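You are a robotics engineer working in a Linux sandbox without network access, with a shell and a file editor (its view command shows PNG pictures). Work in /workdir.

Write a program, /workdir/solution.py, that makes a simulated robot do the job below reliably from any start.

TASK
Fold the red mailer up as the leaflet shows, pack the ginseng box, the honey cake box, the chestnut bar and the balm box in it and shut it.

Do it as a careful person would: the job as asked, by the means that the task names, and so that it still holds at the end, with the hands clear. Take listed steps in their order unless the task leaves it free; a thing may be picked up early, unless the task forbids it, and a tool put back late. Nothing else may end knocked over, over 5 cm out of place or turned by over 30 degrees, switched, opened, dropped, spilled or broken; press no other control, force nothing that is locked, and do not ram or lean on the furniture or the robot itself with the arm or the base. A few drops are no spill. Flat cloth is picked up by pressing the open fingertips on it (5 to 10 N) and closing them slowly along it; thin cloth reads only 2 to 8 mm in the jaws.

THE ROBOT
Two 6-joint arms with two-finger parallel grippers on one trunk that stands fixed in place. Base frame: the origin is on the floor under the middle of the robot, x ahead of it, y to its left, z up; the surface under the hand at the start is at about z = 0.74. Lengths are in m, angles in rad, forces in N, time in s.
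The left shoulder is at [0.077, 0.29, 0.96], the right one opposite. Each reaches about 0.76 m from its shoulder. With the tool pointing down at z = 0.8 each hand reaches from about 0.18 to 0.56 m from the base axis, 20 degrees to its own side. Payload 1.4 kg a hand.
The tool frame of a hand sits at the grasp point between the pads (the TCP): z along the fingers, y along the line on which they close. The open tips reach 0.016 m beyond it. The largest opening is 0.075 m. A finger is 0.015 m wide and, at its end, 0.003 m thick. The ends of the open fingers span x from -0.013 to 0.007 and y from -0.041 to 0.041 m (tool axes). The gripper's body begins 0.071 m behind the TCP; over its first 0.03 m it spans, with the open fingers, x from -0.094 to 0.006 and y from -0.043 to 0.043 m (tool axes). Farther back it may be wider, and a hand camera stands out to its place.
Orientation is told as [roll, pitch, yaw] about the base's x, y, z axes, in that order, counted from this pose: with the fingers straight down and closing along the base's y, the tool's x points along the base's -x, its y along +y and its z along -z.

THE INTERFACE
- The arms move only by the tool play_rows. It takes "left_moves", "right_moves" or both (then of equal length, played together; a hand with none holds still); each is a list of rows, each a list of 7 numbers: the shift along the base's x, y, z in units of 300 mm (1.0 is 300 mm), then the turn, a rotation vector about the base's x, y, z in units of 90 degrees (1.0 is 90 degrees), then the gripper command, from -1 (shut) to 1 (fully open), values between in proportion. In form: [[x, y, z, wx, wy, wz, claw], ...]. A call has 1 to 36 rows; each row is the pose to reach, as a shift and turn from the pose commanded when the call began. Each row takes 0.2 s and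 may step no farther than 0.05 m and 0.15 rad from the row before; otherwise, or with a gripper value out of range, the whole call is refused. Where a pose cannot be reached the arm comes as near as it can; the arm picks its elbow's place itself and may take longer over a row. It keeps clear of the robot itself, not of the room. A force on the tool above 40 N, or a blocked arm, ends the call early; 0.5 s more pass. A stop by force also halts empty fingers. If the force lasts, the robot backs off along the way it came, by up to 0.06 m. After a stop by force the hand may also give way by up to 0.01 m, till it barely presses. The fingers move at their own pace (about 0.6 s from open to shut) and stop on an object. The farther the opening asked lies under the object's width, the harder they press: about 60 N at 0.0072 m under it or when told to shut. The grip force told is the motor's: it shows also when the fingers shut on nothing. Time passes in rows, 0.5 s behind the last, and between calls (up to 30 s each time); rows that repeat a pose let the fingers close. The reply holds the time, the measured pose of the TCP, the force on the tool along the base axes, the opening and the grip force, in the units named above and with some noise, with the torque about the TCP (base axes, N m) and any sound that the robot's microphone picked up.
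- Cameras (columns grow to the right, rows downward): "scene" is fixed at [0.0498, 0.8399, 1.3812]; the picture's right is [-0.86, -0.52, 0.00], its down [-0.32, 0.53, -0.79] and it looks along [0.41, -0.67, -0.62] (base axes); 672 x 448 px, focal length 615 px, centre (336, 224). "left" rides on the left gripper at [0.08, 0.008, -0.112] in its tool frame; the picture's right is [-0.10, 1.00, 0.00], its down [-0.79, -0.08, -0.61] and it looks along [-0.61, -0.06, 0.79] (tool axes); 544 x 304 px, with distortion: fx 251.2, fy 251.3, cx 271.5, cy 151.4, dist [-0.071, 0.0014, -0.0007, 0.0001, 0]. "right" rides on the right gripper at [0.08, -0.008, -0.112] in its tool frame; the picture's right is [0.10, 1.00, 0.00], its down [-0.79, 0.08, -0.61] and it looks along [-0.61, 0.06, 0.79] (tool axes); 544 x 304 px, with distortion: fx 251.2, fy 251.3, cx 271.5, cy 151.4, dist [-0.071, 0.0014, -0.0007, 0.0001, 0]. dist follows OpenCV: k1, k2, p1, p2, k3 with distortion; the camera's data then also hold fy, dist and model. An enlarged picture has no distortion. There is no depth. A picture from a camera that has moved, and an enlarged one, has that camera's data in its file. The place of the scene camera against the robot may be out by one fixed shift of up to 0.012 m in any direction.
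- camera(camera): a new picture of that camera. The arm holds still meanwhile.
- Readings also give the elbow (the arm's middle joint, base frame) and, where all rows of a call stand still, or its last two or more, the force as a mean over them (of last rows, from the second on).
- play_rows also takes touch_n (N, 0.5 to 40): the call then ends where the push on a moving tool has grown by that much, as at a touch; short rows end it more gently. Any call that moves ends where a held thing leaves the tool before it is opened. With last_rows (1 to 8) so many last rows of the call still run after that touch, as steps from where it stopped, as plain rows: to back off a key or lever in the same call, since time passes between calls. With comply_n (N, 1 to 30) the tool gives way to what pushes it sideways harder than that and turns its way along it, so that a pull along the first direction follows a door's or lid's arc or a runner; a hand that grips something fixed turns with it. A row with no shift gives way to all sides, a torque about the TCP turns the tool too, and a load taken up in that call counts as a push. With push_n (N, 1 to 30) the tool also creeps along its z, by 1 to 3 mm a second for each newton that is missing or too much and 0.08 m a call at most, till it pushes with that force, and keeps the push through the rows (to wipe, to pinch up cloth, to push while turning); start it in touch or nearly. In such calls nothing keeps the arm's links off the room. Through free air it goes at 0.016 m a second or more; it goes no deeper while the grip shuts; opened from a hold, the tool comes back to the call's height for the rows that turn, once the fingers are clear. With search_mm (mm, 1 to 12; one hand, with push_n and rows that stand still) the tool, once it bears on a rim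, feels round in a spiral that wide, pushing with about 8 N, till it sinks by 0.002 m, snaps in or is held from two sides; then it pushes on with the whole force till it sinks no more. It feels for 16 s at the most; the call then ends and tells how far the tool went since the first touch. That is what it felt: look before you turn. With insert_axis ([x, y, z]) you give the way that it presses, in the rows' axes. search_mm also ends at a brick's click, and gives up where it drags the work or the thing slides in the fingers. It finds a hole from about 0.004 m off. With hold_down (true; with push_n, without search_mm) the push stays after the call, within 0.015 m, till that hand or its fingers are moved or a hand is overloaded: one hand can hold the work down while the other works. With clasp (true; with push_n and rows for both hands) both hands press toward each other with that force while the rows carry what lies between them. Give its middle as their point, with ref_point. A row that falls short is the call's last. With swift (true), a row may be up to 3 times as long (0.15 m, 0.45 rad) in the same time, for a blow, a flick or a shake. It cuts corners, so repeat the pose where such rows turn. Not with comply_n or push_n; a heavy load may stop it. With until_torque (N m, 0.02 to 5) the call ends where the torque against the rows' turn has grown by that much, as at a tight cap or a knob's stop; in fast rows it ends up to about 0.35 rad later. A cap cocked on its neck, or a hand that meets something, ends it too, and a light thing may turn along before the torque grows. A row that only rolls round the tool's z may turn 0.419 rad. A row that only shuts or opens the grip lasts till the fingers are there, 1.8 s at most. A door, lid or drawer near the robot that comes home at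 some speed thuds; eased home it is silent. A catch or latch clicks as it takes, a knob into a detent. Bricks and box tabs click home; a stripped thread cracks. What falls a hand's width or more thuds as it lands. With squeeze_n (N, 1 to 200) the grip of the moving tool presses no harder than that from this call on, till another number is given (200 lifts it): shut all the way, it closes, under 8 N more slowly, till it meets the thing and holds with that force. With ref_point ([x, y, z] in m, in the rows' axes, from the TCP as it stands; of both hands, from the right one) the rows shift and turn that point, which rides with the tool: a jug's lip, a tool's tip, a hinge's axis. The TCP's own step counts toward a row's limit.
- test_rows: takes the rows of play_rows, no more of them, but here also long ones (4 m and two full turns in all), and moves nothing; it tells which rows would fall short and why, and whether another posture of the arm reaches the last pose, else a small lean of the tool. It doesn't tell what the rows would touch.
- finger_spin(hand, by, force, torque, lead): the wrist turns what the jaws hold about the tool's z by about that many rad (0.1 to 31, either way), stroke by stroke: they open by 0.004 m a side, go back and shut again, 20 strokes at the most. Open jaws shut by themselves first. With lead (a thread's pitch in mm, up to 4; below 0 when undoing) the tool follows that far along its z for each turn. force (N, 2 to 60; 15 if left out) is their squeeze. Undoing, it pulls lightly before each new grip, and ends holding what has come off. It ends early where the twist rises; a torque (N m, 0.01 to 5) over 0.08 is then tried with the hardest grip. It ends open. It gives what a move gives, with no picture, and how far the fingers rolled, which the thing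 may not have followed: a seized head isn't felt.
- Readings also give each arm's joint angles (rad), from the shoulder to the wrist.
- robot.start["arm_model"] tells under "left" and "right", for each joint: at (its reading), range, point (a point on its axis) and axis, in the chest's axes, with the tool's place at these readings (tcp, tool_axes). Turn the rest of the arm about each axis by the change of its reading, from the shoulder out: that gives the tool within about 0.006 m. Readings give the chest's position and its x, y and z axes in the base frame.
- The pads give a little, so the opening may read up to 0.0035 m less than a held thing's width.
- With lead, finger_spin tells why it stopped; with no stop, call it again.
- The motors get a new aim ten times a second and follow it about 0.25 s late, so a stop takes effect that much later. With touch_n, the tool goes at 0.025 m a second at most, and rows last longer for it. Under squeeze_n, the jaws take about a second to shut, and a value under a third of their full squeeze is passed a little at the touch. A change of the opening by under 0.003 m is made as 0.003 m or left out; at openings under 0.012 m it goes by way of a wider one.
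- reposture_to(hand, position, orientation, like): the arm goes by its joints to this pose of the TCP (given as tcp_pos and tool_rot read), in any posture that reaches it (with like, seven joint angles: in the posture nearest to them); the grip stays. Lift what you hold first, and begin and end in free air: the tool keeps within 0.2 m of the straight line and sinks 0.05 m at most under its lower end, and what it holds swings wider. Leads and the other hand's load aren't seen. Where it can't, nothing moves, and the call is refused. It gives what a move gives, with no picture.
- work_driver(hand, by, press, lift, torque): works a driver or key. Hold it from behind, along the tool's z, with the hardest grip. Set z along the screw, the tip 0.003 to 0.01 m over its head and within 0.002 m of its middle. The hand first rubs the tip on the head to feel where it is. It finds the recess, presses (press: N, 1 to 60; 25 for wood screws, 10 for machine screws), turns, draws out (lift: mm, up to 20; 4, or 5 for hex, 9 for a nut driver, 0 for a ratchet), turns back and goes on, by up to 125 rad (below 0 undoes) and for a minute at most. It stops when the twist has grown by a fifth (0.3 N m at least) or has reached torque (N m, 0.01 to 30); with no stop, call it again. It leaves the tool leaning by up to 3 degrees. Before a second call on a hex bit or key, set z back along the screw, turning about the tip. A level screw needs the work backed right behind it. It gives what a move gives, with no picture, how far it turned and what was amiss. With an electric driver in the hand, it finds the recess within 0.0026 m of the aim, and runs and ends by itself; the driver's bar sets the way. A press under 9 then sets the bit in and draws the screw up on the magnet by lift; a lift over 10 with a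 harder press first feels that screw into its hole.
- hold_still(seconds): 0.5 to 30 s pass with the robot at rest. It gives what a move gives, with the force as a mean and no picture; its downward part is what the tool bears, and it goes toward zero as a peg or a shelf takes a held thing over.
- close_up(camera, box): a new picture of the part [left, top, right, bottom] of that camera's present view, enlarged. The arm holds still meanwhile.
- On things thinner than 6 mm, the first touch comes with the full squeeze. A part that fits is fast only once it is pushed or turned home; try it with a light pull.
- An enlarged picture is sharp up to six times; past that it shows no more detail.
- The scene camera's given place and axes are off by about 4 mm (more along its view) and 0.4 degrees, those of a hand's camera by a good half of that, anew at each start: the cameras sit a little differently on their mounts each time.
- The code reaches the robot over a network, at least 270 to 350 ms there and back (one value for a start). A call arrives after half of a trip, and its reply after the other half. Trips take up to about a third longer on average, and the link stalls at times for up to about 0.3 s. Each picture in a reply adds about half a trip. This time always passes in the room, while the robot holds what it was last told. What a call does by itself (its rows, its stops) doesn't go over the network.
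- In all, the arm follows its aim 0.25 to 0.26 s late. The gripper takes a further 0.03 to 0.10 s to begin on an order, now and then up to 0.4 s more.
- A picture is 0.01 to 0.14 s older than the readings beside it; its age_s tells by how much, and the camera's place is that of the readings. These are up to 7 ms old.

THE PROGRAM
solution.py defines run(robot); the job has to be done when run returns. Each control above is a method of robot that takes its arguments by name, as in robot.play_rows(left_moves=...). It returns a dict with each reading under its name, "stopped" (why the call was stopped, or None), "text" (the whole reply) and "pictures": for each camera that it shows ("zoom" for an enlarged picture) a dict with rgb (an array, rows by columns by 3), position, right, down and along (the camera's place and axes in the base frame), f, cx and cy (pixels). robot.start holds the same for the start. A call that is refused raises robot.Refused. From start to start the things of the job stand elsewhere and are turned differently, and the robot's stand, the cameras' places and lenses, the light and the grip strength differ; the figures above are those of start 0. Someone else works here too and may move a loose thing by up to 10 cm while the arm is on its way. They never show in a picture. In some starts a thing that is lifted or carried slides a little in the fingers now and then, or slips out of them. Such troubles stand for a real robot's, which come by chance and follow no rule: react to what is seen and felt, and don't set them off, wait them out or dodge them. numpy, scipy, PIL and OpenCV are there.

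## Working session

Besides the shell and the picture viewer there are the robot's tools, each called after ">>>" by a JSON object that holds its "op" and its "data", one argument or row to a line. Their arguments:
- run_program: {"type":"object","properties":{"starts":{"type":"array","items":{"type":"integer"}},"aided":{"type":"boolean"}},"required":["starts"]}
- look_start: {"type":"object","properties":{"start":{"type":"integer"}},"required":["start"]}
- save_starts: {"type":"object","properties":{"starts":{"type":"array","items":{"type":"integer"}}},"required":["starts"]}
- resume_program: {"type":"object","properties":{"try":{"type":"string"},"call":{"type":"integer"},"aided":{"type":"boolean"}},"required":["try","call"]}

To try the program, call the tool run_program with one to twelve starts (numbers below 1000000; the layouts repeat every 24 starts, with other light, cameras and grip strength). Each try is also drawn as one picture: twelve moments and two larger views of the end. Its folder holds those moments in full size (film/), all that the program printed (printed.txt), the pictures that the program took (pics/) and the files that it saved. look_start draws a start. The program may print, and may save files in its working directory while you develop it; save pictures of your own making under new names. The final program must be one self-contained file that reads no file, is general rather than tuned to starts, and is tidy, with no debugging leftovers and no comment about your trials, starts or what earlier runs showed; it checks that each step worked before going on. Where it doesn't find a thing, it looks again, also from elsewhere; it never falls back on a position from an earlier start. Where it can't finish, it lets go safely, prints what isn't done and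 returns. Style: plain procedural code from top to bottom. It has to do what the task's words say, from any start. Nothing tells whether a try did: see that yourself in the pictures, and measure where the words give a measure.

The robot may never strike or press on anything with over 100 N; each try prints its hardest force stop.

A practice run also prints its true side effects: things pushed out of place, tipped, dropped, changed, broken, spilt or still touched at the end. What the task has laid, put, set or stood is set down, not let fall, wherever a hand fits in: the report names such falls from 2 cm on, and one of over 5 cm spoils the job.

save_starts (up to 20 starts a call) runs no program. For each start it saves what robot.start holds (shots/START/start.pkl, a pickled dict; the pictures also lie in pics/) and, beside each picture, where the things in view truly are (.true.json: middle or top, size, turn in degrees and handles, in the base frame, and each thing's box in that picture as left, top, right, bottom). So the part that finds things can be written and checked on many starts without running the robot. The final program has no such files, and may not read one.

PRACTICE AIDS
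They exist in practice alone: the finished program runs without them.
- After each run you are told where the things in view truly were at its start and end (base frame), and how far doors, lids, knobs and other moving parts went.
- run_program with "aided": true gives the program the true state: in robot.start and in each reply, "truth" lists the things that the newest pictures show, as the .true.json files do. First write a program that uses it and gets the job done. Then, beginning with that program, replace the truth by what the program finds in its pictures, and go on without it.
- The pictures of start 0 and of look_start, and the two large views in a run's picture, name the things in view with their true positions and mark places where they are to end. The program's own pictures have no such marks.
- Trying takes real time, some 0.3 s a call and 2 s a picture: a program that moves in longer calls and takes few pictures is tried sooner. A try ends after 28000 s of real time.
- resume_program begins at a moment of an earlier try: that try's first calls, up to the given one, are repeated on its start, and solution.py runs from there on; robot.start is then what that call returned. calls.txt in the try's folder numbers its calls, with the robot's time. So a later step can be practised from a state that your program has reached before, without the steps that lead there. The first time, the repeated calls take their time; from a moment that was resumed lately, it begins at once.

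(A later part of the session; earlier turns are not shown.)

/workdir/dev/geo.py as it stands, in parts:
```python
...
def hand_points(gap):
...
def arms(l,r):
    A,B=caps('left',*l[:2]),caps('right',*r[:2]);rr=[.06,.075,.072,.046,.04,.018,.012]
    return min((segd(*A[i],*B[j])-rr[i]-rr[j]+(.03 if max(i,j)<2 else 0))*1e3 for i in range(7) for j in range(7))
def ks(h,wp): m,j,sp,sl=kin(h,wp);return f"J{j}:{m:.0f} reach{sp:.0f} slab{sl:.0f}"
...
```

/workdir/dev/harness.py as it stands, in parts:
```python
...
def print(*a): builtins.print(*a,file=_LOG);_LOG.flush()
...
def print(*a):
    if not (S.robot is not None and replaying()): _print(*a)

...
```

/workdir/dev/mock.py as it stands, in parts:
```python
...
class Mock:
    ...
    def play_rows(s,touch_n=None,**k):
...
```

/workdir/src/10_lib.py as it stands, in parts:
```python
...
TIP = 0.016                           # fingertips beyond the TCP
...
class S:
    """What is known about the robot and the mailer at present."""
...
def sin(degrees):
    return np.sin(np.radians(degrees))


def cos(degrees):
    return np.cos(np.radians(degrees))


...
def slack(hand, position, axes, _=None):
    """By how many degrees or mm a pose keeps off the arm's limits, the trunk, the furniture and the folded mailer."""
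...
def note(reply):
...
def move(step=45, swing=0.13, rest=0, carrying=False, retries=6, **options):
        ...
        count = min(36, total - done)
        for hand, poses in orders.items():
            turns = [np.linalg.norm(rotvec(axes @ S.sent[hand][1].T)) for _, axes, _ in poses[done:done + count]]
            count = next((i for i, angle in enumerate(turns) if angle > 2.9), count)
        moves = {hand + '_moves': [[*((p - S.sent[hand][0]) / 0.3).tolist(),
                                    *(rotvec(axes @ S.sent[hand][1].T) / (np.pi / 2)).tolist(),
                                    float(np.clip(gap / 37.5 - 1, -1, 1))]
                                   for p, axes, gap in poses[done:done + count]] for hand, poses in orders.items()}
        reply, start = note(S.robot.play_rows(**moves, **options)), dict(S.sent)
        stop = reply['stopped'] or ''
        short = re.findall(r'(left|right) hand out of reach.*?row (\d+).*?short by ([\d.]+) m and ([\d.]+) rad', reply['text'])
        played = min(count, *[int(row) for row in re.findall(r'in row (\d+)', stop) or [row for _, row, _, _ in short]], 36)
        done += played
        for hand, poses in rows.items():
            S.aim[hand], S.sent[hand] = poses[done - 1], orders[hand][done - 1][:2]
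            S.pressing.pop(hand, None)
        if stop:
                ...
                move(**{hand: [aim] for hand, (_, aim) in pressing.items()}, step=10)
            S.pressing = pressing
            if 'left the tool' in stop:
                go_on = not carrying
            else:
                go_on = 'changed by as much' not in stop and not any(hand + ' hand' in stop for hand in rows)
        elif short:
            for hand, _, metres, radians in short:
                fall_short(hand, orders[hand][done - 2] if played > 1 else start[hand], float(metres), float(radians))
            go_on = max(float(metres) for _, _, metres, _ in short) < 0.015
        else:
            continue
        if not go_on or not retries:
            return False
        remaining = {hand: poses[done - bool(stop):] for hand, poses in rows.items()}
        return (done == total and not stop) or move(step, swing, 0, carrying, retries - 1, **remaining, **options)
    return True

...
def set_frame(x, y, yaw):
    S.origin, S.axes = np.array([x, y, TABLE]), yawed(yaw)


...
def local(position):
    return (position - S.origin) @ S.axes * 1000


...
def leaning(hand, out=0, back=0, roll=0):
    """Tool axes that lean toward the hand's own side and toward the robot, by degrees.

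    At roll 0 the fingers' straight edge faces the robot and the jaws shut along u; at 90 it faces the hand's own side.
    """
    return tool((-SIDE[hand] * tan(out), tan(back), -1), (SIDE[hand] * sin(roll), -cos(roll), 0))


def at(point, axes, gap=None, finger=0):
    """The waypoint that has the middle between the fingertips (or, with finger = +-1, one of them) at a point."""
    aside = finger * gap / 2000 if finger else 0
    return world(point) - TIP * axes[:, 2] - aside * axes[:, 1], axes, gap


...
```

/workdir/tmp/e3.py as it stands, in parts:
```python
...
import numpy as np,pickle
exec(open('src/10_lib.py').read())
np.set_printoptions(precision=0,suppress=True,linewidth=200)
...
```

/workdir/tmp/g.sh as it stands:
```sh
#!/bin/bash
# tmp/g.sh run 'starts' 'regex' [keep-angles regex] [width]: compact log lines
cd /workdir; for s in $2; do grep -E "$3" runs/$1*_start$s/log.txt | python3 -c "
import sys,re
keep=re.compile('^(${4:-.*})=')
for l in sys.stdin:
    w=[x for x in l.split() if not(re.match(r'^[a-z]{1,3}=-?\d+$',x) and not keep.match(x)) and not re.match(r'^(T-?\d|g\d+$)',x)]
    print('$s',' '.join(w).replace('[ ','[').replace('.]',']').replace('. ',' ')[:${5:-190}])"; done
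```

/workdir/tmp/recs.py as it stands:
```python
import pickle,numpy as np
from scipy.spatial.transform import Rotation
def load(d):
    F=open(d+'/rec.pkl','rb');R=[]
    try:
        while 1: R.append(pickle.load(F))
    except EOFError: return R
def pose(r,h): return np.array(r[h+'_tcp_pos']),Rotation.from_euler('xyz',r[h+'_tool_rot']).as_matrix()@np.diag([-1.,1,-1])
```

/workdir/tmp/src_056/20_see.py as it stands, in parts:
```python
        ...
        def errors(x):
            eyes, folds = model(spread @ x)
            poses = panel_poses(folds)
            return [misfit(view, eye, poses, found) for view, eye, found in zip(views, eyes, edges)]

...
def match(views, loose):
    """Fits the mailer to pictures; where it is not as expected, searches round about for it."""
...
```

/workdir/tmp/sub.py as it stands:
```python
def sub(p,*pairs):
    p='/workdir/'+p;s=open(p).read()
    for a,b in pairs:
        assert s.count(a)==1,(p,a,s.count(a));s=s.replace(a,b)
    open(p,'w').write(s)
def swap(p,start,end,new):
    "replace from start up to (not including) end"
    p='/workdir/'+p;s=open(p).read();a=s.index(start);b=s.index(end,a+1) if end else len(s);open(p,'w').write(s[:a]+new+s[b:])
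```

```bash
cd /workdir && python3 - <<'E'
exec(open('tmp/sub.py').read())
sub('src/10_lib.py',('reply, start = note(S.robot.play_rows(**moves, **options)), dict(S.sent)','reply, began = note(S.robot.play_rows(**moves, **options)), dict(S.sent)'),
('''        short = re.findall(r'(left|right) hand out of reach.*?row (\\d+).*?short by ([\\d.]+) m and ([\\d.]+) rad', reply['text'])
        played = min(count, *[int(row) for row in re.findall(r'in row (\\d+)', stop) or [row for _, row, _, _ in short]], 36)
''','''        short = re.findall(r'(left|right) hand out of reach.*?row (\\d+)(?:.*?short by ([\\d.]+) m and ([\\d.]+) rad)?', reply['text'])
        played = min([count] + [int(row) for row in re.findall(r'in row (\\d+)', stop) or [row for _, row, _, _ in short]])
'''),
("start[hand], float(metres), float(radians))","began[hand], float(metres or 1), float(radians or 1))"),
("max(float(metres) for","max(float(metres or 1) for"))
E
cat > tmp/h1.py <<'E'
exec(open('/workdir/dev/geo.py').read())
import pickle
L=pickle.load(open('/workdir/dev/layouts.pkl','rb'))
S.table,S.easel=L[0]['table'],L[0]['easel']
print(sorted((round(L[i]['table'][0]*1e3),i) for i in L)) if isinstance(L,dict) else print(sorted((round(l['table'][0]*1e3),i) for i,l in enumerate(L)))
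def front_edge(angle, axes, gap=75, ahead=0):
    radius=196-ahead
    return at((-50, 63.5 - radius * cos(angle), radius * sin(angle)), axes, gap, -1)
for x in (0.42,0.455):
  set_frame(x,-0.02,-102);S.table=(0,2,-1,1);S.easel=(2,2)
  for out,back,roll,v in [(24,-12,-70,114),(24,-4,-70,114),(34,-12,-70,114),(34,-6,-70,114),(34,-6,-90,114),(24,-4,-90,114),(34,-2,-90,114),(24,-4,-85,118),(30,0,-90,118),(30,-4,-80,116)]:
    wp=at((30,v,3),leaning('right',out,back,roll),0)
    sl=[]
    for off in(-6.5,0,6.5):
        S.errors['right'][3]=np.radians(off);sl.append(min(slack('right',*at((30,v,z),leaning('right',out,back,roll),0)) for z in(0,70)))
    S.errors['right'][3]=0
    # upright base: plane through (v=66.5,z=0) at 85 deg
    Q=np.vstack(list(hand_points(0).values()));P=local(wp[0]+TIP*wp[1][:,2])+Q@(S.axes.T@wp[1]).T
    d=(P[:,1]-66.5)*sin(85)+P[:,2]*cos(85);d=d[(P[:,2]<200)&(np.abs(P[:,0])<245)]
    a=min(arms(front_edge(an,leaning('left',max(0,an-50)/2,24,90),75,4+an/5),wp) for an in(50,60,70,78,85))
    print(x,(out,back,roll,v),'slack',np.round(sl),'card',round(d.min()),'arms',round(a),ks('right',wp))
E
python3 tmp/h1.py
```

```text
[(176, 0), (176, 11), (176, 18), (176, 20), (176, 23), (180, 2), (180, 8), (180, 10), (180, 12), (180, 22), (216, 19), (224, 1), (224, 16), (224, 21), (228, 3), (228, 9), (228, 14), (228, 15), (232, 5), (232, 7), (232, 13), (280, 4), (284, 17), (324, 6)]
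0.42 (24, -12, -70, 114) slack [-7. 19. 24.] card 29 arms 58 J6:23 reach35 slab322
0.42 (24, -4, -70, 114) slack [21. 22. 23.] card 16 arms 53 J6:22 reach64 slab302
0.42 (34, -12, -70, 114) slack [12. 25. 26.] card 27 arms 80 J6:25 reach51 slab314
0.42 (34, -6, -70, 114) slack [24. 25. 26.] card 19 arms 77 J6:25 reach72 slab295
0.42 (34, -6, -90, 114) slack [-1.  0.  1.] card 9 arms 83 J6:0 reach90 slab277
0.42 (24, -4, -90, 114) slack [-1. -0.  0.] card 12 arms 60 J6:-0 reach80 slab285
0.42 (34, -2, -90, 114) slack [-1. -0.  1.] card 7 arms 78 J6:-0 reach103 slab264
0.42 (24, -4, -85, 118) slack [5. 5. 6.] card 21 arms 58 J6:5 reach73 slab293
0.42 (30, 0, -90, 118) slack [-1.  0.  1.] card 11 arms 69 J6:-0 reach100 slab267
0.42 (30, -4, -80, 116) slack [11. 12. 13.] card 18 arms 67 J6:12 reach80 slab287
0.455 (24, -12, -70, 114) slack [-41. -16.  10.] card 29 arms 58 J4:12 reach0 slab357
0.455 (24, -4, -70, 114) slack [-13.  13.  24.] card 16 arms 53 J6:23 reach29 slab337
0.455 (34, -12, -70, 114) slack [-22.   3.  27.] card 27 arms 80 J6:26 reach16 slab349
0.455 (34, -6, -70, 114) slack [-3. 23. 27.] card 19 arms 77 J6:26 reach37 slab330
0.455 (34, -6, -90, 114) slack [0. 1. 2.] card 9 arms 83 J6:1 reach55 slab312
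0.455 (24, -4, -90, 114) slack [-0.  1.  1.] card 12 arms 60 J6:1 reach46 slab320
0.455 (34, -2, -90, 114) slack [0. 1. 2.] card 7 arms 78 J6:1 reach68 slab299
0.455 (24, -4, -85, 118) slack [-5.  6.  7.] card 21 arms 58 J6:6 reach38 slab328
0.455 (30, 0, -90, 118) slack [0. 1. 2.] card 11 arms 69 J6:1 reach65 slab302
0.455 (30, -4, -80, 116) slack [ 4. 13. 14.] card 18 arms 67 J6:13 reach45 slab322
```

```bash
cd /workdir && tmp/g.sh 056 '0 1 5 7 8 12 15 16 19' '^(shut #|pressed.* o[0-9]|eased #.*iw|home|.*click)' '[lr](ow|iw|wt)' 150 | grep -v "lid" | cut -c1-150 | head -120
```

```text
1 shut #248 l[-102 32 31] lag[-3 -10 -10] F[-1.1 -1 7.2] o8.6 liw=110 low=90 lwt=70 row=35 |M[3 1 1] -0
1 pressed #253 l[-104 20 19] lag[-15 -17 -15] F[0.9 2.8 10.7] o12.8 liw=109 low=90 lwt=70 row=35 rwt=1 |M[3 0 2] -0
1 eased #256 l[-104 19 19] lag[-15 -16 -15] F[1.5 2.8 5.7] o9.3 liw=107 low=90 lwt=73 row=35 rwt=1 |M[3 0 1] -0
1 !! heard: click, click
1 pressed #259 l[-104 17 17] lag[-13 -17 -16] F[1 2.7 11.4] o12.4 liw=90 low=90 lwt=90 row=35 rwt=1 |M[3 0 2] -0
1 home #261 l[-106 16 16] lag[-15 -22 -19] F[0.9 2.3 16.7] o12.4 r[62 -68 41] lag[7 -6 -4] F[0.7 -1 15.1] o2.5 liw=90 low=90 lwt=91 row=35 rwt=1 |M[3 
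1 shut #287 r[99 31 31] lag[6 -9 -10] F[5.1 -5.9 11.4] o17.4 liw=90 low=90 lwt=89 riw=86 row=90 rwt=81 |M[-1 -0 1] 2
1 shut #289 r[103 30 27] lag[2 -8 -8] F[-0.6 1.8 4 ] o8.6 liw=90 low=90 lwt=89 riw=108 row=90 rwt=72 |M[-1 -0 1] 2
1 !! heard: click, click
1 pressed #294 r[103 25 21] lag[11 -19 -16] F[-1.8 2.7 7.5] o12.5 liw=90 low=90 lwt=89 riw=89 row=90 rwt=90 |M[-1 1 2] 2
1 home #296 l[-65 -69 40] lag[-7 -5 -6] F[-0.7 -0.5 17.6] o2.6 r[103 24 19] lag[14 -27 -23] F[-0.3 3 13.7] o12.5 liw=90 low=90 lwt=89 riw=89 row=90 rw
1 eased #538 l[42 -12 100] lag[-18 -41 -16] F[-0 -2 24] o75.0 r[38 77 43] lag[0 0 -1] F[0.2 -0.3 -0.3] riw=90 row=90 rwt=90 |M[6 -32 13] -0 tilt10
1 eased #572 l[40 -13 100] lag[-16 -39 -16] F[-4.3 -4 32.1] o75.0 r[38 77 42] lag[-0 -0 -1] F[-0.9 -0.1 0 ] riw=90 row=90 rwt=90 |M[5 -34 15] -2 tilt1
1 eased #617 l[49 -12 87] lag[-25 -39 -2] F[-1.8 2.1 26.3] o75.0 r[38 76 42] lag[0 0 -0] F[0.4 -0.7 -0.1] liw=85 lwt=95 riw=90 row=90 rwt=90 |M[1 -22 
5 shut #339 l[-101 32 32] lag[-4 -10 -11] F[-5.6 -4.7 8.7] o13.5 liw=100 low=90 lwt=72 row=36 rwt=1 |M[3 2 1] -1
5 shut #341 l[-104 29 26] lag[-1 -7 -7] F[-1.7 -2.8 5.7] o8.6 liw=110 low=90 lwt=71 row=36 rwt=1 |M[3 2 1] -1
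5 pressed #346 l[-104 25 22] lag[-13 -19 -17] F[1.2 2.6 8.4] o12.4 liw=109 low=90 lwt=70 row=36 rwt=1 |M[3 2 2] -1
5 eased #349 l[-104 25 22] lag[-13 -19 -16] F[-0.1 1.3 9.3] o8.9 liw=110 low=90 lwt=70 row=36 rwt=1 |M[2 3 1] -1
5 !! heard: click, click
5 pressed #352 l[-104 21 19] lag[-12 -19 -16] F[1.6 3 8.6] o12.8 liw=90 low=90 lwt=90 row=36 rwt=1 |M[2 3 2] -1
5 home #354 l[-107 21 17] lag[-14 -25 -20] F[0.9 2.8 14.3] o12.8 r[64 -65 41] lag[7 -6 -6] F[2.1 0 17 ] o2.5 liw=89 low=90 lwt=91 row=36 rwt=1 |M[2 3 
5 shut #380 r[100 32 31] lag[5 -10 -10] F[5.4 -7.1 10.6] o16.2 liw=89 low=90 lwt=90 riw=90 row=90 rwt=78 |M[-2 0 1] 2
5 shut #382 r[103 30 27] lag[2 -8 -8] F[0.2 0.8 5.3] o8.6 liw=89 low=90 lwt=90 riw=109 row=90 rwt=71 |M[-2 0 1] 2
5 pressed #387 r[106 23 22] lag[14 -21 -17] F[-2.6 4.1 7.8] o12.5 liw=89 low=90 lwt=90 riw=109 row=90 rwt=69 |M[-2 0 2] 2
5 eased #390 r[106 23 22] lag[14 -21 -17] F[-1.7 1.5 6.4] o8.8 liw=89 low=90 lwt=90 riw=109 row=90 rwt=71 |M[-2 0 1] 2
5 !! heard: click, click
5 pressed #393 r[107 18 18] lag[14 -23 -18] F[-2.6 3.5 6.7] o12.8 liw=89 low=90 lwt=90 riw=89 row=90 rwt=91 |M[-1 0 2] 2
5 home #395 l[-63 -68 39] lag[-7 -5 -6] F[-2 0 18.7] o2.5 r[108 16 17] lag[14 -27 -21] F[-0.3 3.3 13.5] o12.9 liw=89 low=90 lwt=90 riw=89 row=90 rwt=9
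5 eased #571 l[38 -10 100] lag[-14 -41 -15] F[-1.1 -3.6 28 ] o75.0 r[38 77 43] lag[-0 0 -1] F[1 -0.4 -0.1] riw=90 row=90 rwt=90 |M[0 -28 12] -2 tilt9
5 eased #604 l[28 -4 99] lag[-4 -49 -14] F[-6.3 -0.5 31.4] o75.0 r[39 77 39] lag[-0 0 -0] F[-0.5 -0.3 1.2] riw=90 row=90 rwt=89 |M[0 -49 21] 1 tilt17
5 eased #679 l[40 -29 101] lag[0 0 0] F[-0.7 -2.2 20.1] o57.8 r[38 76 41] lag[0 0 0] F[0.1 0 0.6] lwt=95 riw=90 row=90 rwt=89 |M[11 -40 2] 0
7 shut #279 l[-100 31 31] lag[-5 -9 -10] F[-5.2 -7.2 11.2] o14.4 liw=96 low=90 lwt=74 row=35 |M[4 2 1] -0
7 shut #281 l[-102 28 25] lag[-3 -6 -6] F[-0 -0.1 4.1] o8.5 liw=103 low=90 lwt=77 row=35 |M[3 2 1] -0
7 !! heard: click, click
7 pressed #286 l[-101 23 19] lag[-12 -17 -16] F[2.6 3.4 7.8] o12.6 liw=90 low=90 lwt=90 row=35 rwt=1 |M[3 2 2] -0
7 home #288 l[-103 21 18] lag[-17 -23 -21] F[1.8 4 12 ] o12.6 r[67 -66 41] lag[7 -6 -6] F[0.4 -0.9 17 ] o2.6 liw=89 low=90 lwt=90 row=35 rwt=1 |M[3 2 
7 shut #314 r[104 30 30] lag[1 -8 -9] F[1.6 -1.1 6.8] o8.9 liw=89 low=90 lwt=90 row=90 |M[-1 2 1] 2
7 !! heard: click, click
7 pressed #319 r[106 22 17] lag[11 -21 -19] F[-0.9 0.8 14 ] o12.6 liw=89 low=90 lwt=90 row=90 |M[-1 2 1] 2
7 home #321 l[-63 -67 39] lag[-8 -6 -6] F[-2 -0.6 18.5] o2.6 r[107 19 17] lag[14 -26 -23] F[-2 3.5 12.1] o12.6 liw=89 low=90 lwt=90 row=90 |M[-1 2 2] 
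7 eased #509 l[28 -46 90] lag[-4 -10 -4] F[-2.3 -0 3 ] o75.1 r[39 77 39] lag[-1 -0 1] F[-0.9 0.6 -0.3] riw=89 row=90 rwt=90 |M[2 1 1] -0
7 pressed #515 l[25 -51 56] lag[-12 -13 -9] F[0.1 -2.2 11 ] o75.1 riw=89 row=90 rwt=90 |M[2 1 1] -0
8 shut #270 l[-101 31 32] lag[-4 -9 -11] F[-5.9 -7 11.2] o13.6 liw=99 low=90 lwt=73 row=35 |M[3 -1 1] -1
8 shut #272 l[-103 30 28] lag[-2 -8 -9] F[-0.4 0.1 7 ] o8.6 liw=110 low=90 lwt=70 row=35 |M[3 -1 1] -1
8 pressed #277 l[-103 22 21] lag[-14 -19 -15] F[1.6 3.2 8.4] o12.5 liw=109 low=90 lwt=70 row=35 rwt=1 |M[3 -1 2] -1
8 eased #280 l[-103 21 21] lag[-14 -18 -14] F[1.8 1.8 6.4] o8.8 liw=110 low=90 lwt=70 row=35 rwt=1 |M[3 -1 1] -1
8 pressed #283 l[-104 19 20] lag[-15 -20 -17] F[1.4 3.6 9.1] o12.8 liw=109 low=90 lwt=70 row=35 rwt=1 |M[3 -1 2] -1
8 eased #286 l[-104 18 20] lag[-15 -19 -17] F[1 2.9 11.7] o8.6 liw=110 low=90 lwt=70 row=35 rwt=1 |M[3 -1 1] -1
8 !! heard: click, click
8 pressed #289 l[-104 15 18] lag[-14 -19 -16] F[0.9 4.3 9.2] o12.5 liw=90 low=90 lwt=90 row=35 rwt=1 |M[3 -1 2] -1
8 home #291 l[-105 16 17] lag[-16 -23 -19] F[0.4 3.7 13.9] o12.5 r[63 -69 41] lag[7 -4 -4] F[-0.3 -0.8 13.1] o2.6 liw=90 low=90 lwt=90 row=35 rwt=1 |M
8 shut #317 r[101 32 32] lag[4 -10 -11] F[4.1 -5.5 9.4] o15.6 liw=90 low=90 lwt=90 riw=92 row=90 rwt=77 |M[-1 0 1] 2
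8 shut #319 r[105 30 27] lag[0 -8 -8] F[1.4 -2.3 5.9] o8.8 liw=90 low=90 lwt=89 riw=102 row=90 rwt=78 |M[-1 1 1] 1
8 !! heard: click, click
8 pressed #323 r[105 21 15] lag[10 -17 -17] F[0 -2.9 18.7] o12.8 liw=90 low=90 lwt=89 riw=90 row=90 rwt=89 |M[-0 1 1] 1
8 home #325 l[-61 -68 40] lag[-8 -5 -6] F[-1.9 -0.6 17.7] o2.6 r[106 18 14] lag[13 -26 -21] F[1 3.1 16.3] o12.8 liw=90 low=90 lwt=89 riw=89 row=90 rwt
8 eased #488 l[27 -50 89] lag[-2 -7 -3] F[0.3 0.4 3.1] o75.0 r[37 77 41] lag[-0 -0 0] F[0.3 -0.9 0.2] riw=90 row=90 rwt=90 |M[-0 2 1] 0
8 pressed #494 l[25 -55 57] lag[-11 -13 -9] F[-1.2 -2 11.7] o74.8 riw=90 row=90 rwt=90 |M[-0 2 1] 0
12 shut #298 l[-101 31 30] lag[-4 -9 -9] F[-4.3 -5.6 8.8] o13.8 liw=100 low=90 lwt=72 row=36 |M[2 1 1] -1
12 shut #302 l[-104 26 23] lag[-1 -4 -4] F[-0.4 0 1.4] o8.5 liw=108 low=90 lwt=72 row=36 rwt=1 |M[3 2 1] 0
12 !! heard: click, click
12 pressed #307 l[-104 24 18] lag[-13 -19 -17] F[2.9 1.8 14.6] o12.4 liw=89 low=90 lwt=90 row=36 |M[3 2 2] 0
12 home #309 l[-103 22 18] lag[-17 -25 -22] F[0 2.7 15.2] o12.4 r[64 -69 41] lag[10 -10 -5] F[0.2 1.2 11.1] o2.6 liw=89 low=90 lwt=90 row=36 |M[3 3 2]
12 shut #335 r[104 31 30] lag[1 -9 -9] F[2.7 -3.1 7.8] o8.6 liw=89 low=90 lwt=90 riw=106 row=90 rwt=74 |M[-1 3 1] 1
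12 !! heard: click, click
12 pressed #340 r[105 20 18] lag[10 -19 -17] F[-1.5 1.2 8.8] o12.6 liw=89 low=90 lwt=90 riw=88 row=90 rwt=91 |M[-1 3 2] 1
12 home #342 l[-64 -66 40] lag[-8 -6 -6] F[-0.3 -0.6 14.9] o2.6 r[107 17 15] lag[12 -28 -22] F[-1.6 2.3 13.8] o12.6 liw=89 low=90 lwt=90 riw=88 row=90
12 eased #544 l[41 -9 100] lag[-17 -41 -15] F[-2.6 -3.7 29 ] o75.0 r[37 77 42] lag[0 -0 -0] F[0.5 -0.9 0.5] riw=89 row=90 rwt=90 |M[-0 -32 15] -3 tilt
12 eased #577 l[39 -10 100] lag[-15 -40 -16] F[-3 -4.9 29.4] o75.0 r[39 76 43] lag[0 1 -0] F[-0.6 -0.3 1.3] riw=89 row=90 rwt=90 |M[7 -32 14] -1 tilt1
12 eased #611 l[32 -12 100] lag[-8 -40 -15] F[-4.7 -4.6 34.5] o75.0 r[37 77 42] lag[1 0 -0] F[-0.3 -1 0.5] lwt=95 riw=90 row=90 rwt=90 |M[6 -36 14] 1 
15 shut #257 l[-100 31 30] lag[-5 -9 -9] F[-5.4 -5.3 8.5] o17.3 liw=85 low=90 lwt=81 row=35 |M[1 -0 1] -0
15 shut #259 l[-104 29 27] lag[-1 -7 -8] F[0.7 -0.9 3.6] o8.6 liw=104 low=90 lwt=76 row=35 |M[1 1 1] -0
15 !! heard: click, click
15 pressed #263 l[-104 21 17] lag[-10 -14 -15] F[-1.2 -2.4 16.7] o12.5 liw=90 low=90 lwt=90 row=35 rwt=1 |M[1 1 1] -0
15 home #265 l[-106 19 16] lag[-16 -24 -21] F[0.3 2.8 13.1] o12.5 r[65 -67 41] lag[4 -3 -4] F[1.6 -1.1 13.9] o2.6 liw=88 low=90 lwt=91 row=35 rwt=1 |M
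15 shut #291 r[104 32 31] lag[1 -10 -10] F[1.7 -2.5 6.8] o8.6 liw=89 low=90 lwt=91 riw=106 row=90 rwt=74 |M[-3 1 1] 1
15 !! heard: click, click
15 pressed #296 r[104 21 18] lag[12 -21 -18] F[-2 2.7 10.3] o12.5 liw=89 low=90 lwt=91 riw=90 row=90 rwt=90 |M[-3 1 2] 1
15 home #298 l[-64 -67 41] lag[-7 -7 -6] F[0.4 0.2 14.7] o2.6 r[105 19 17] lag[13 -27 -23] F[-0.6 3.1 11.6] o12.5 liw=89 low=90 lwt=91 riw=89 row=90 r
15 eased #471 l[35 -13 99] lag[-11 -38 -15] F[-2.9 -3.6 29.2] o74.9 r[39 77 41] lag[0 0 -0] F[-0.5 -0.5 0.8] riw=90 row=90 rwt=90 |M[-2 -37 14] -1 til
15 eased #501 l[38 -10 100] lag[-13 -41 -15] F[-4 -4.2 29.6] o74.9 r[37 77 42] lag[0 -0 -0] F[-0.4 -1.5 0.9] riw=90 row=90 rwt=89 |M[11 -31 12] -1 til
15 eased #534 l[38 -12 100] lag[-14 -39 -15] F[-3.9 -4.6 30.9] o74.9 r[38 76 42] lag[-0 0 -1] F[0.5 0 -0.1] riw=90 row=90 rwt=89 |M[2 -35 13] -1 tilt1
16 shut #275 l[-97 30 29] lag[-8 -8 -8] F[-3.7 -3.5 7.9] o19.1 liw=70 low=89 lwt=93 row=36 |M[4 -1 1] -0
16 shut #277 l[-102 29 25] lag[-3 -7 -6] F[1.5 0.1 4.1] o8.6 liw=109 low=90 lwt=71 row=36 |M[4 -1 2] -0
16 !! heard: click, click
16 pressed #282 l[-100 23 17] lag[-13 -18 -17] F[0.4 0.2 12.3] o12.5 liw=90 low=90 lwt=89 row=36 |M[4 -0 1] -0
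16 home #284 l[-103 23 16] lag[-17 -28 -22] F[0.4 1.5 17.2] o12.5 r[66 -70 41] lag[12 -9 -5] F[-0.6 -0.5 12.2] o2.7 liw=89 low=90 lwt=90 row=36 |M[4 -
16 shut #310 r[103 32 31] lag[2 -10 -10] F[2.2 -1.8 6.3] o9.0 liw=90 low=90 lwt=90 riw=103 row=90 |M[-4 -0 1] 1
16 !! heard: click, click
16 pressed #314 r[105 22 16] lag[10 -16 -17] F[0.7 -2.7 18.6] o12.9 liw=90 low=90 lwt=90 riw=89 row=90 |M[-3 -0 1] 1
16 home #316 l[-62 -68 39] lag[-8 -6 -6] F[-1 0.3 15.1] o2.7 r[106 20 15] lag[15 -28 -23] F[-1.1 2.9 14.1] o12.9 liw=90 low=90 lwt=90 riw=89 row=90 |M
16 eased #493 l[28 -47 91] lag[-3 -10 -5] F[-0.7 0.6 1.5] o74.9 r[39 77 43] lag[-1 -0 -1] F[-0.4 -0.4 0.3] riw=89 row=90 rwt=90 |M[-1 1 1] 0
16 pressed #499 l[22 -55 55] lag[-12 -13 -9] F[-1.2 -2.2 12.8] o74.9 riw=89 row=90 rwt=90 |M[-2 0 1] 0
19 shut #259 l[-102 32 31] lag[-3 -10 -10] F[-5.3 -5.7 9.9] o13.0 liw=102 low=90 lwt=71 row=35 |M[2 -1 1] -1
19 shut #261 l[-105 26 23] lag[0 -4 -4] F[1.8 0.4 3 ] o8.4 liw=111 low=90 lwt=69 row=35 rwt=1 |M[2 -0 1] -1
19 pressed #266 l[-106 23 22] lag[-17 -19 -17] F[0.4 2.7 10.3] o13.6 liw=109 low=90 lwt=70 row=35 rwt=1 |M[1 -0 2] -1
19 eased #269 l[-106 22 21] lag[-17 -18 -16] F[1.8 2.6 8.2] o8.8 liw=104 low=90 lwt=76 row=35 rwt=1 |M[1 -0 1] 0
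19 !! heard: click, click
19 pressed #272 l[-105 22 19] lag[-13 -19 -18] F[0.3 0.3 15.5] o13.0 liw=90 low=90 lwt=90 row=35 rwt=1 |M[1 -0 1] 0
19 home #274 l[-107 22 19] lag[-14 -24 -22] F[-0.3 1.3 16.8] o13.0 r[66 -68 39] lag[7 -6 -6] F[2.5 -0.4 19.3] o2.6 liw=89 low=90 lwt=92 row=35 rwt=1 |
19 shut #300 r[103 30 30] lag[2 -8 -9] F[1.3 -1 7.5] o8.8 liw=89 low=90 lwt=90 riw=109 row=90 |M[-4 0 1] 2
19 !! heard: click, click
19 pressed #305 r[104 18 17] lag[13 -19 -17] F[-0.4 -0.1 14.8] o12.8 liw=89 low=90 lwt=90 riw=89 row=90 |M[-3 0 1] 2
19 home #307 l[-62 -69 39] lag[-7 -5 -6] F[-0.8 0.2 16.4] o2.6 r[105 17 17] lag[15 -26 -19] F[-0.4 3 14.9] o12.8 liw=89 low=90 lwt=90 riw=88 row=90 |M
19 eased #493 l[26 -48 91] lag[-2 -9 -4] F[0.2 0.4 2.4] o74.6 r[37 80 42] lag[0 -3 -1] F[0 -0.4 0.2] riw=89 row=90 rwt=90 |M[-0 -1 1] 0
19 pressed #499 l[23 -53 57] lag[-11 -13 -9] F[0.1 -1.5 11.6] o74.6 riw=89 row=90 rwt=90 |M[-0 -1 1] 0
```

```bash
cd /workdir && python3 - <<'E'
import glob,re
exec(open('/workdir/tmp/recs.py').read())
for d in sorted(glob.glob('/workdir/runs/056_*')):
    R=load(d);log=open(d+'/log.txt').read().split('\n')
    out=[];a=None
    for l in log:
        m=re.match(r'(shut|home) #(\d+) ',l)
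        if m and m[1]=='shut': a=int(m[2]);h='left' if ' l[' in l[:14] else 'right'
        elif m and a:
            out.append(h[0]+' '+' '.join(f"{R[i][1][h+'_ft_force'][2]:.0f}"+('*' if 'click' in R[i][1]['text'] else '')+('o' if R[i][1][h+'_opening']<.011 else '') for i in range(a+2,int(m[2])+1)));a=None
    print(d[-7:],' | '.join(out))
E
tmp/g.sh 056 '3 10 14' '^(Stop|.*passed its|.*blocked)' x 170
```

```text
_start0 
_start1 l 0 0 22 11 11o 10o 6o 10* 22 11 28 17 | r -1* -0 28 8 29 14
start10 l 1 -1 26 7 8o 8o 7o 8 27 9 9o 9o 9o 10 28 10 11o 12o 12o 8 26 9 10o 10o 5o 8* 26 10 28 14 | r 12* 0 2 30 9 32 14
start12 l 1* 0 20 15 30 15 | r -1* 0 22 9 29 14
start14 l 1 0 28 8 8o 8o 8o 10 31 8 9o 9o 9o 11 29 10 8o 8o 9o 10 30 10 9o 9o 6o 10* 30 6 30 13 | r -0 -1 28 8 6o 7o 8o -0 6 4 33 7 12 12 12 0 32 14 12 17 15 14 15 15 15 23 21 25 24 23 22 25 25 6 6 7 7 15 11 15 14 4 4 6 6
start15 l -0* -1 17 28 13 | r -1* -0 23 10 30 12
start16 l 0* -0 22 12 29 17 | r 1* -0 19 30 14
start19 l -1 -0 27 10 8o 8o 8o 8* 21 16 29 17 | r 0* 0 19 15 35 15
_start3 
_start5 l 1 1 26 8 9o 9o 9o 9* 27 9 28 14 | r 1 0 30 8 6o 6o 6o 8* 28 7 30 14
_start7 l -1 -0 25 8 30 12 | r -1* -0 19 14 29 12
_start8 l 1 0 30 8 5o 6o 6o 9 30 9 9o 10o 12o 9* 27 9 30 14 | r -0* -0 19 30 16
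3 !! stopped in row 7 (right hand): the arm was blocked; the commanded pose is now the measured one
3 Stopped: the way of a hand was blocked Not done: laying the blank straight, raising the front and back walls, folding the ears in, folding and locking the side walls, pac
10 !! stopped in row 9 (right hand): the force on the tool passed its limit at 57 N (the readings are from after the stop); the commanded pose is
14 !! stopped in row 2 (right hand): the force on the tool passed its limit at 51 N (the readings are from after the stop); the commanded pose is
14 !! stopped in row 2 (right hand): the force on the tool passed its limit at 63 N (the readings are from after the stop); the commanded pose is
14 !! stopped in row 8 (right hand): the force on the tool passed its limit at 50 N (the readings are from after the stop); the commanded pose is
14 !! stopped in row 6 (right hand): the force on the tool passed its limit at 51 N (the readings are from after the stop); the commanded pose is
14 !! stopped in row 6 (right hand): the force on the tool passed its limit at 50 N (the readings are from after the stop); the commanded pose is
14 !! stopped in row 3 (right hand): the force on the tool passed its limit at 43 N (the readings are from after the stop); the commanded pose is
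14 !! stopped in row 4 (right hand): the force on the tool passed its limit at 44 N (the readings are from after the stop); the commanded pose is
14 !! stopped in row 4 (right hand): the force on the tool passed its limit at 52 N (the readings are from after the stop); the commanded pose is
14 !! stopped in row 4 (right hand): the force on the tool passed its limit at 43 N (the readings are from after the stop); the commanded pose is
14 Stopped: the right side wall did not lock Not done: folding and locking the side walls, packing the items, folding the wings and the tuck flap, shutting the lid
```

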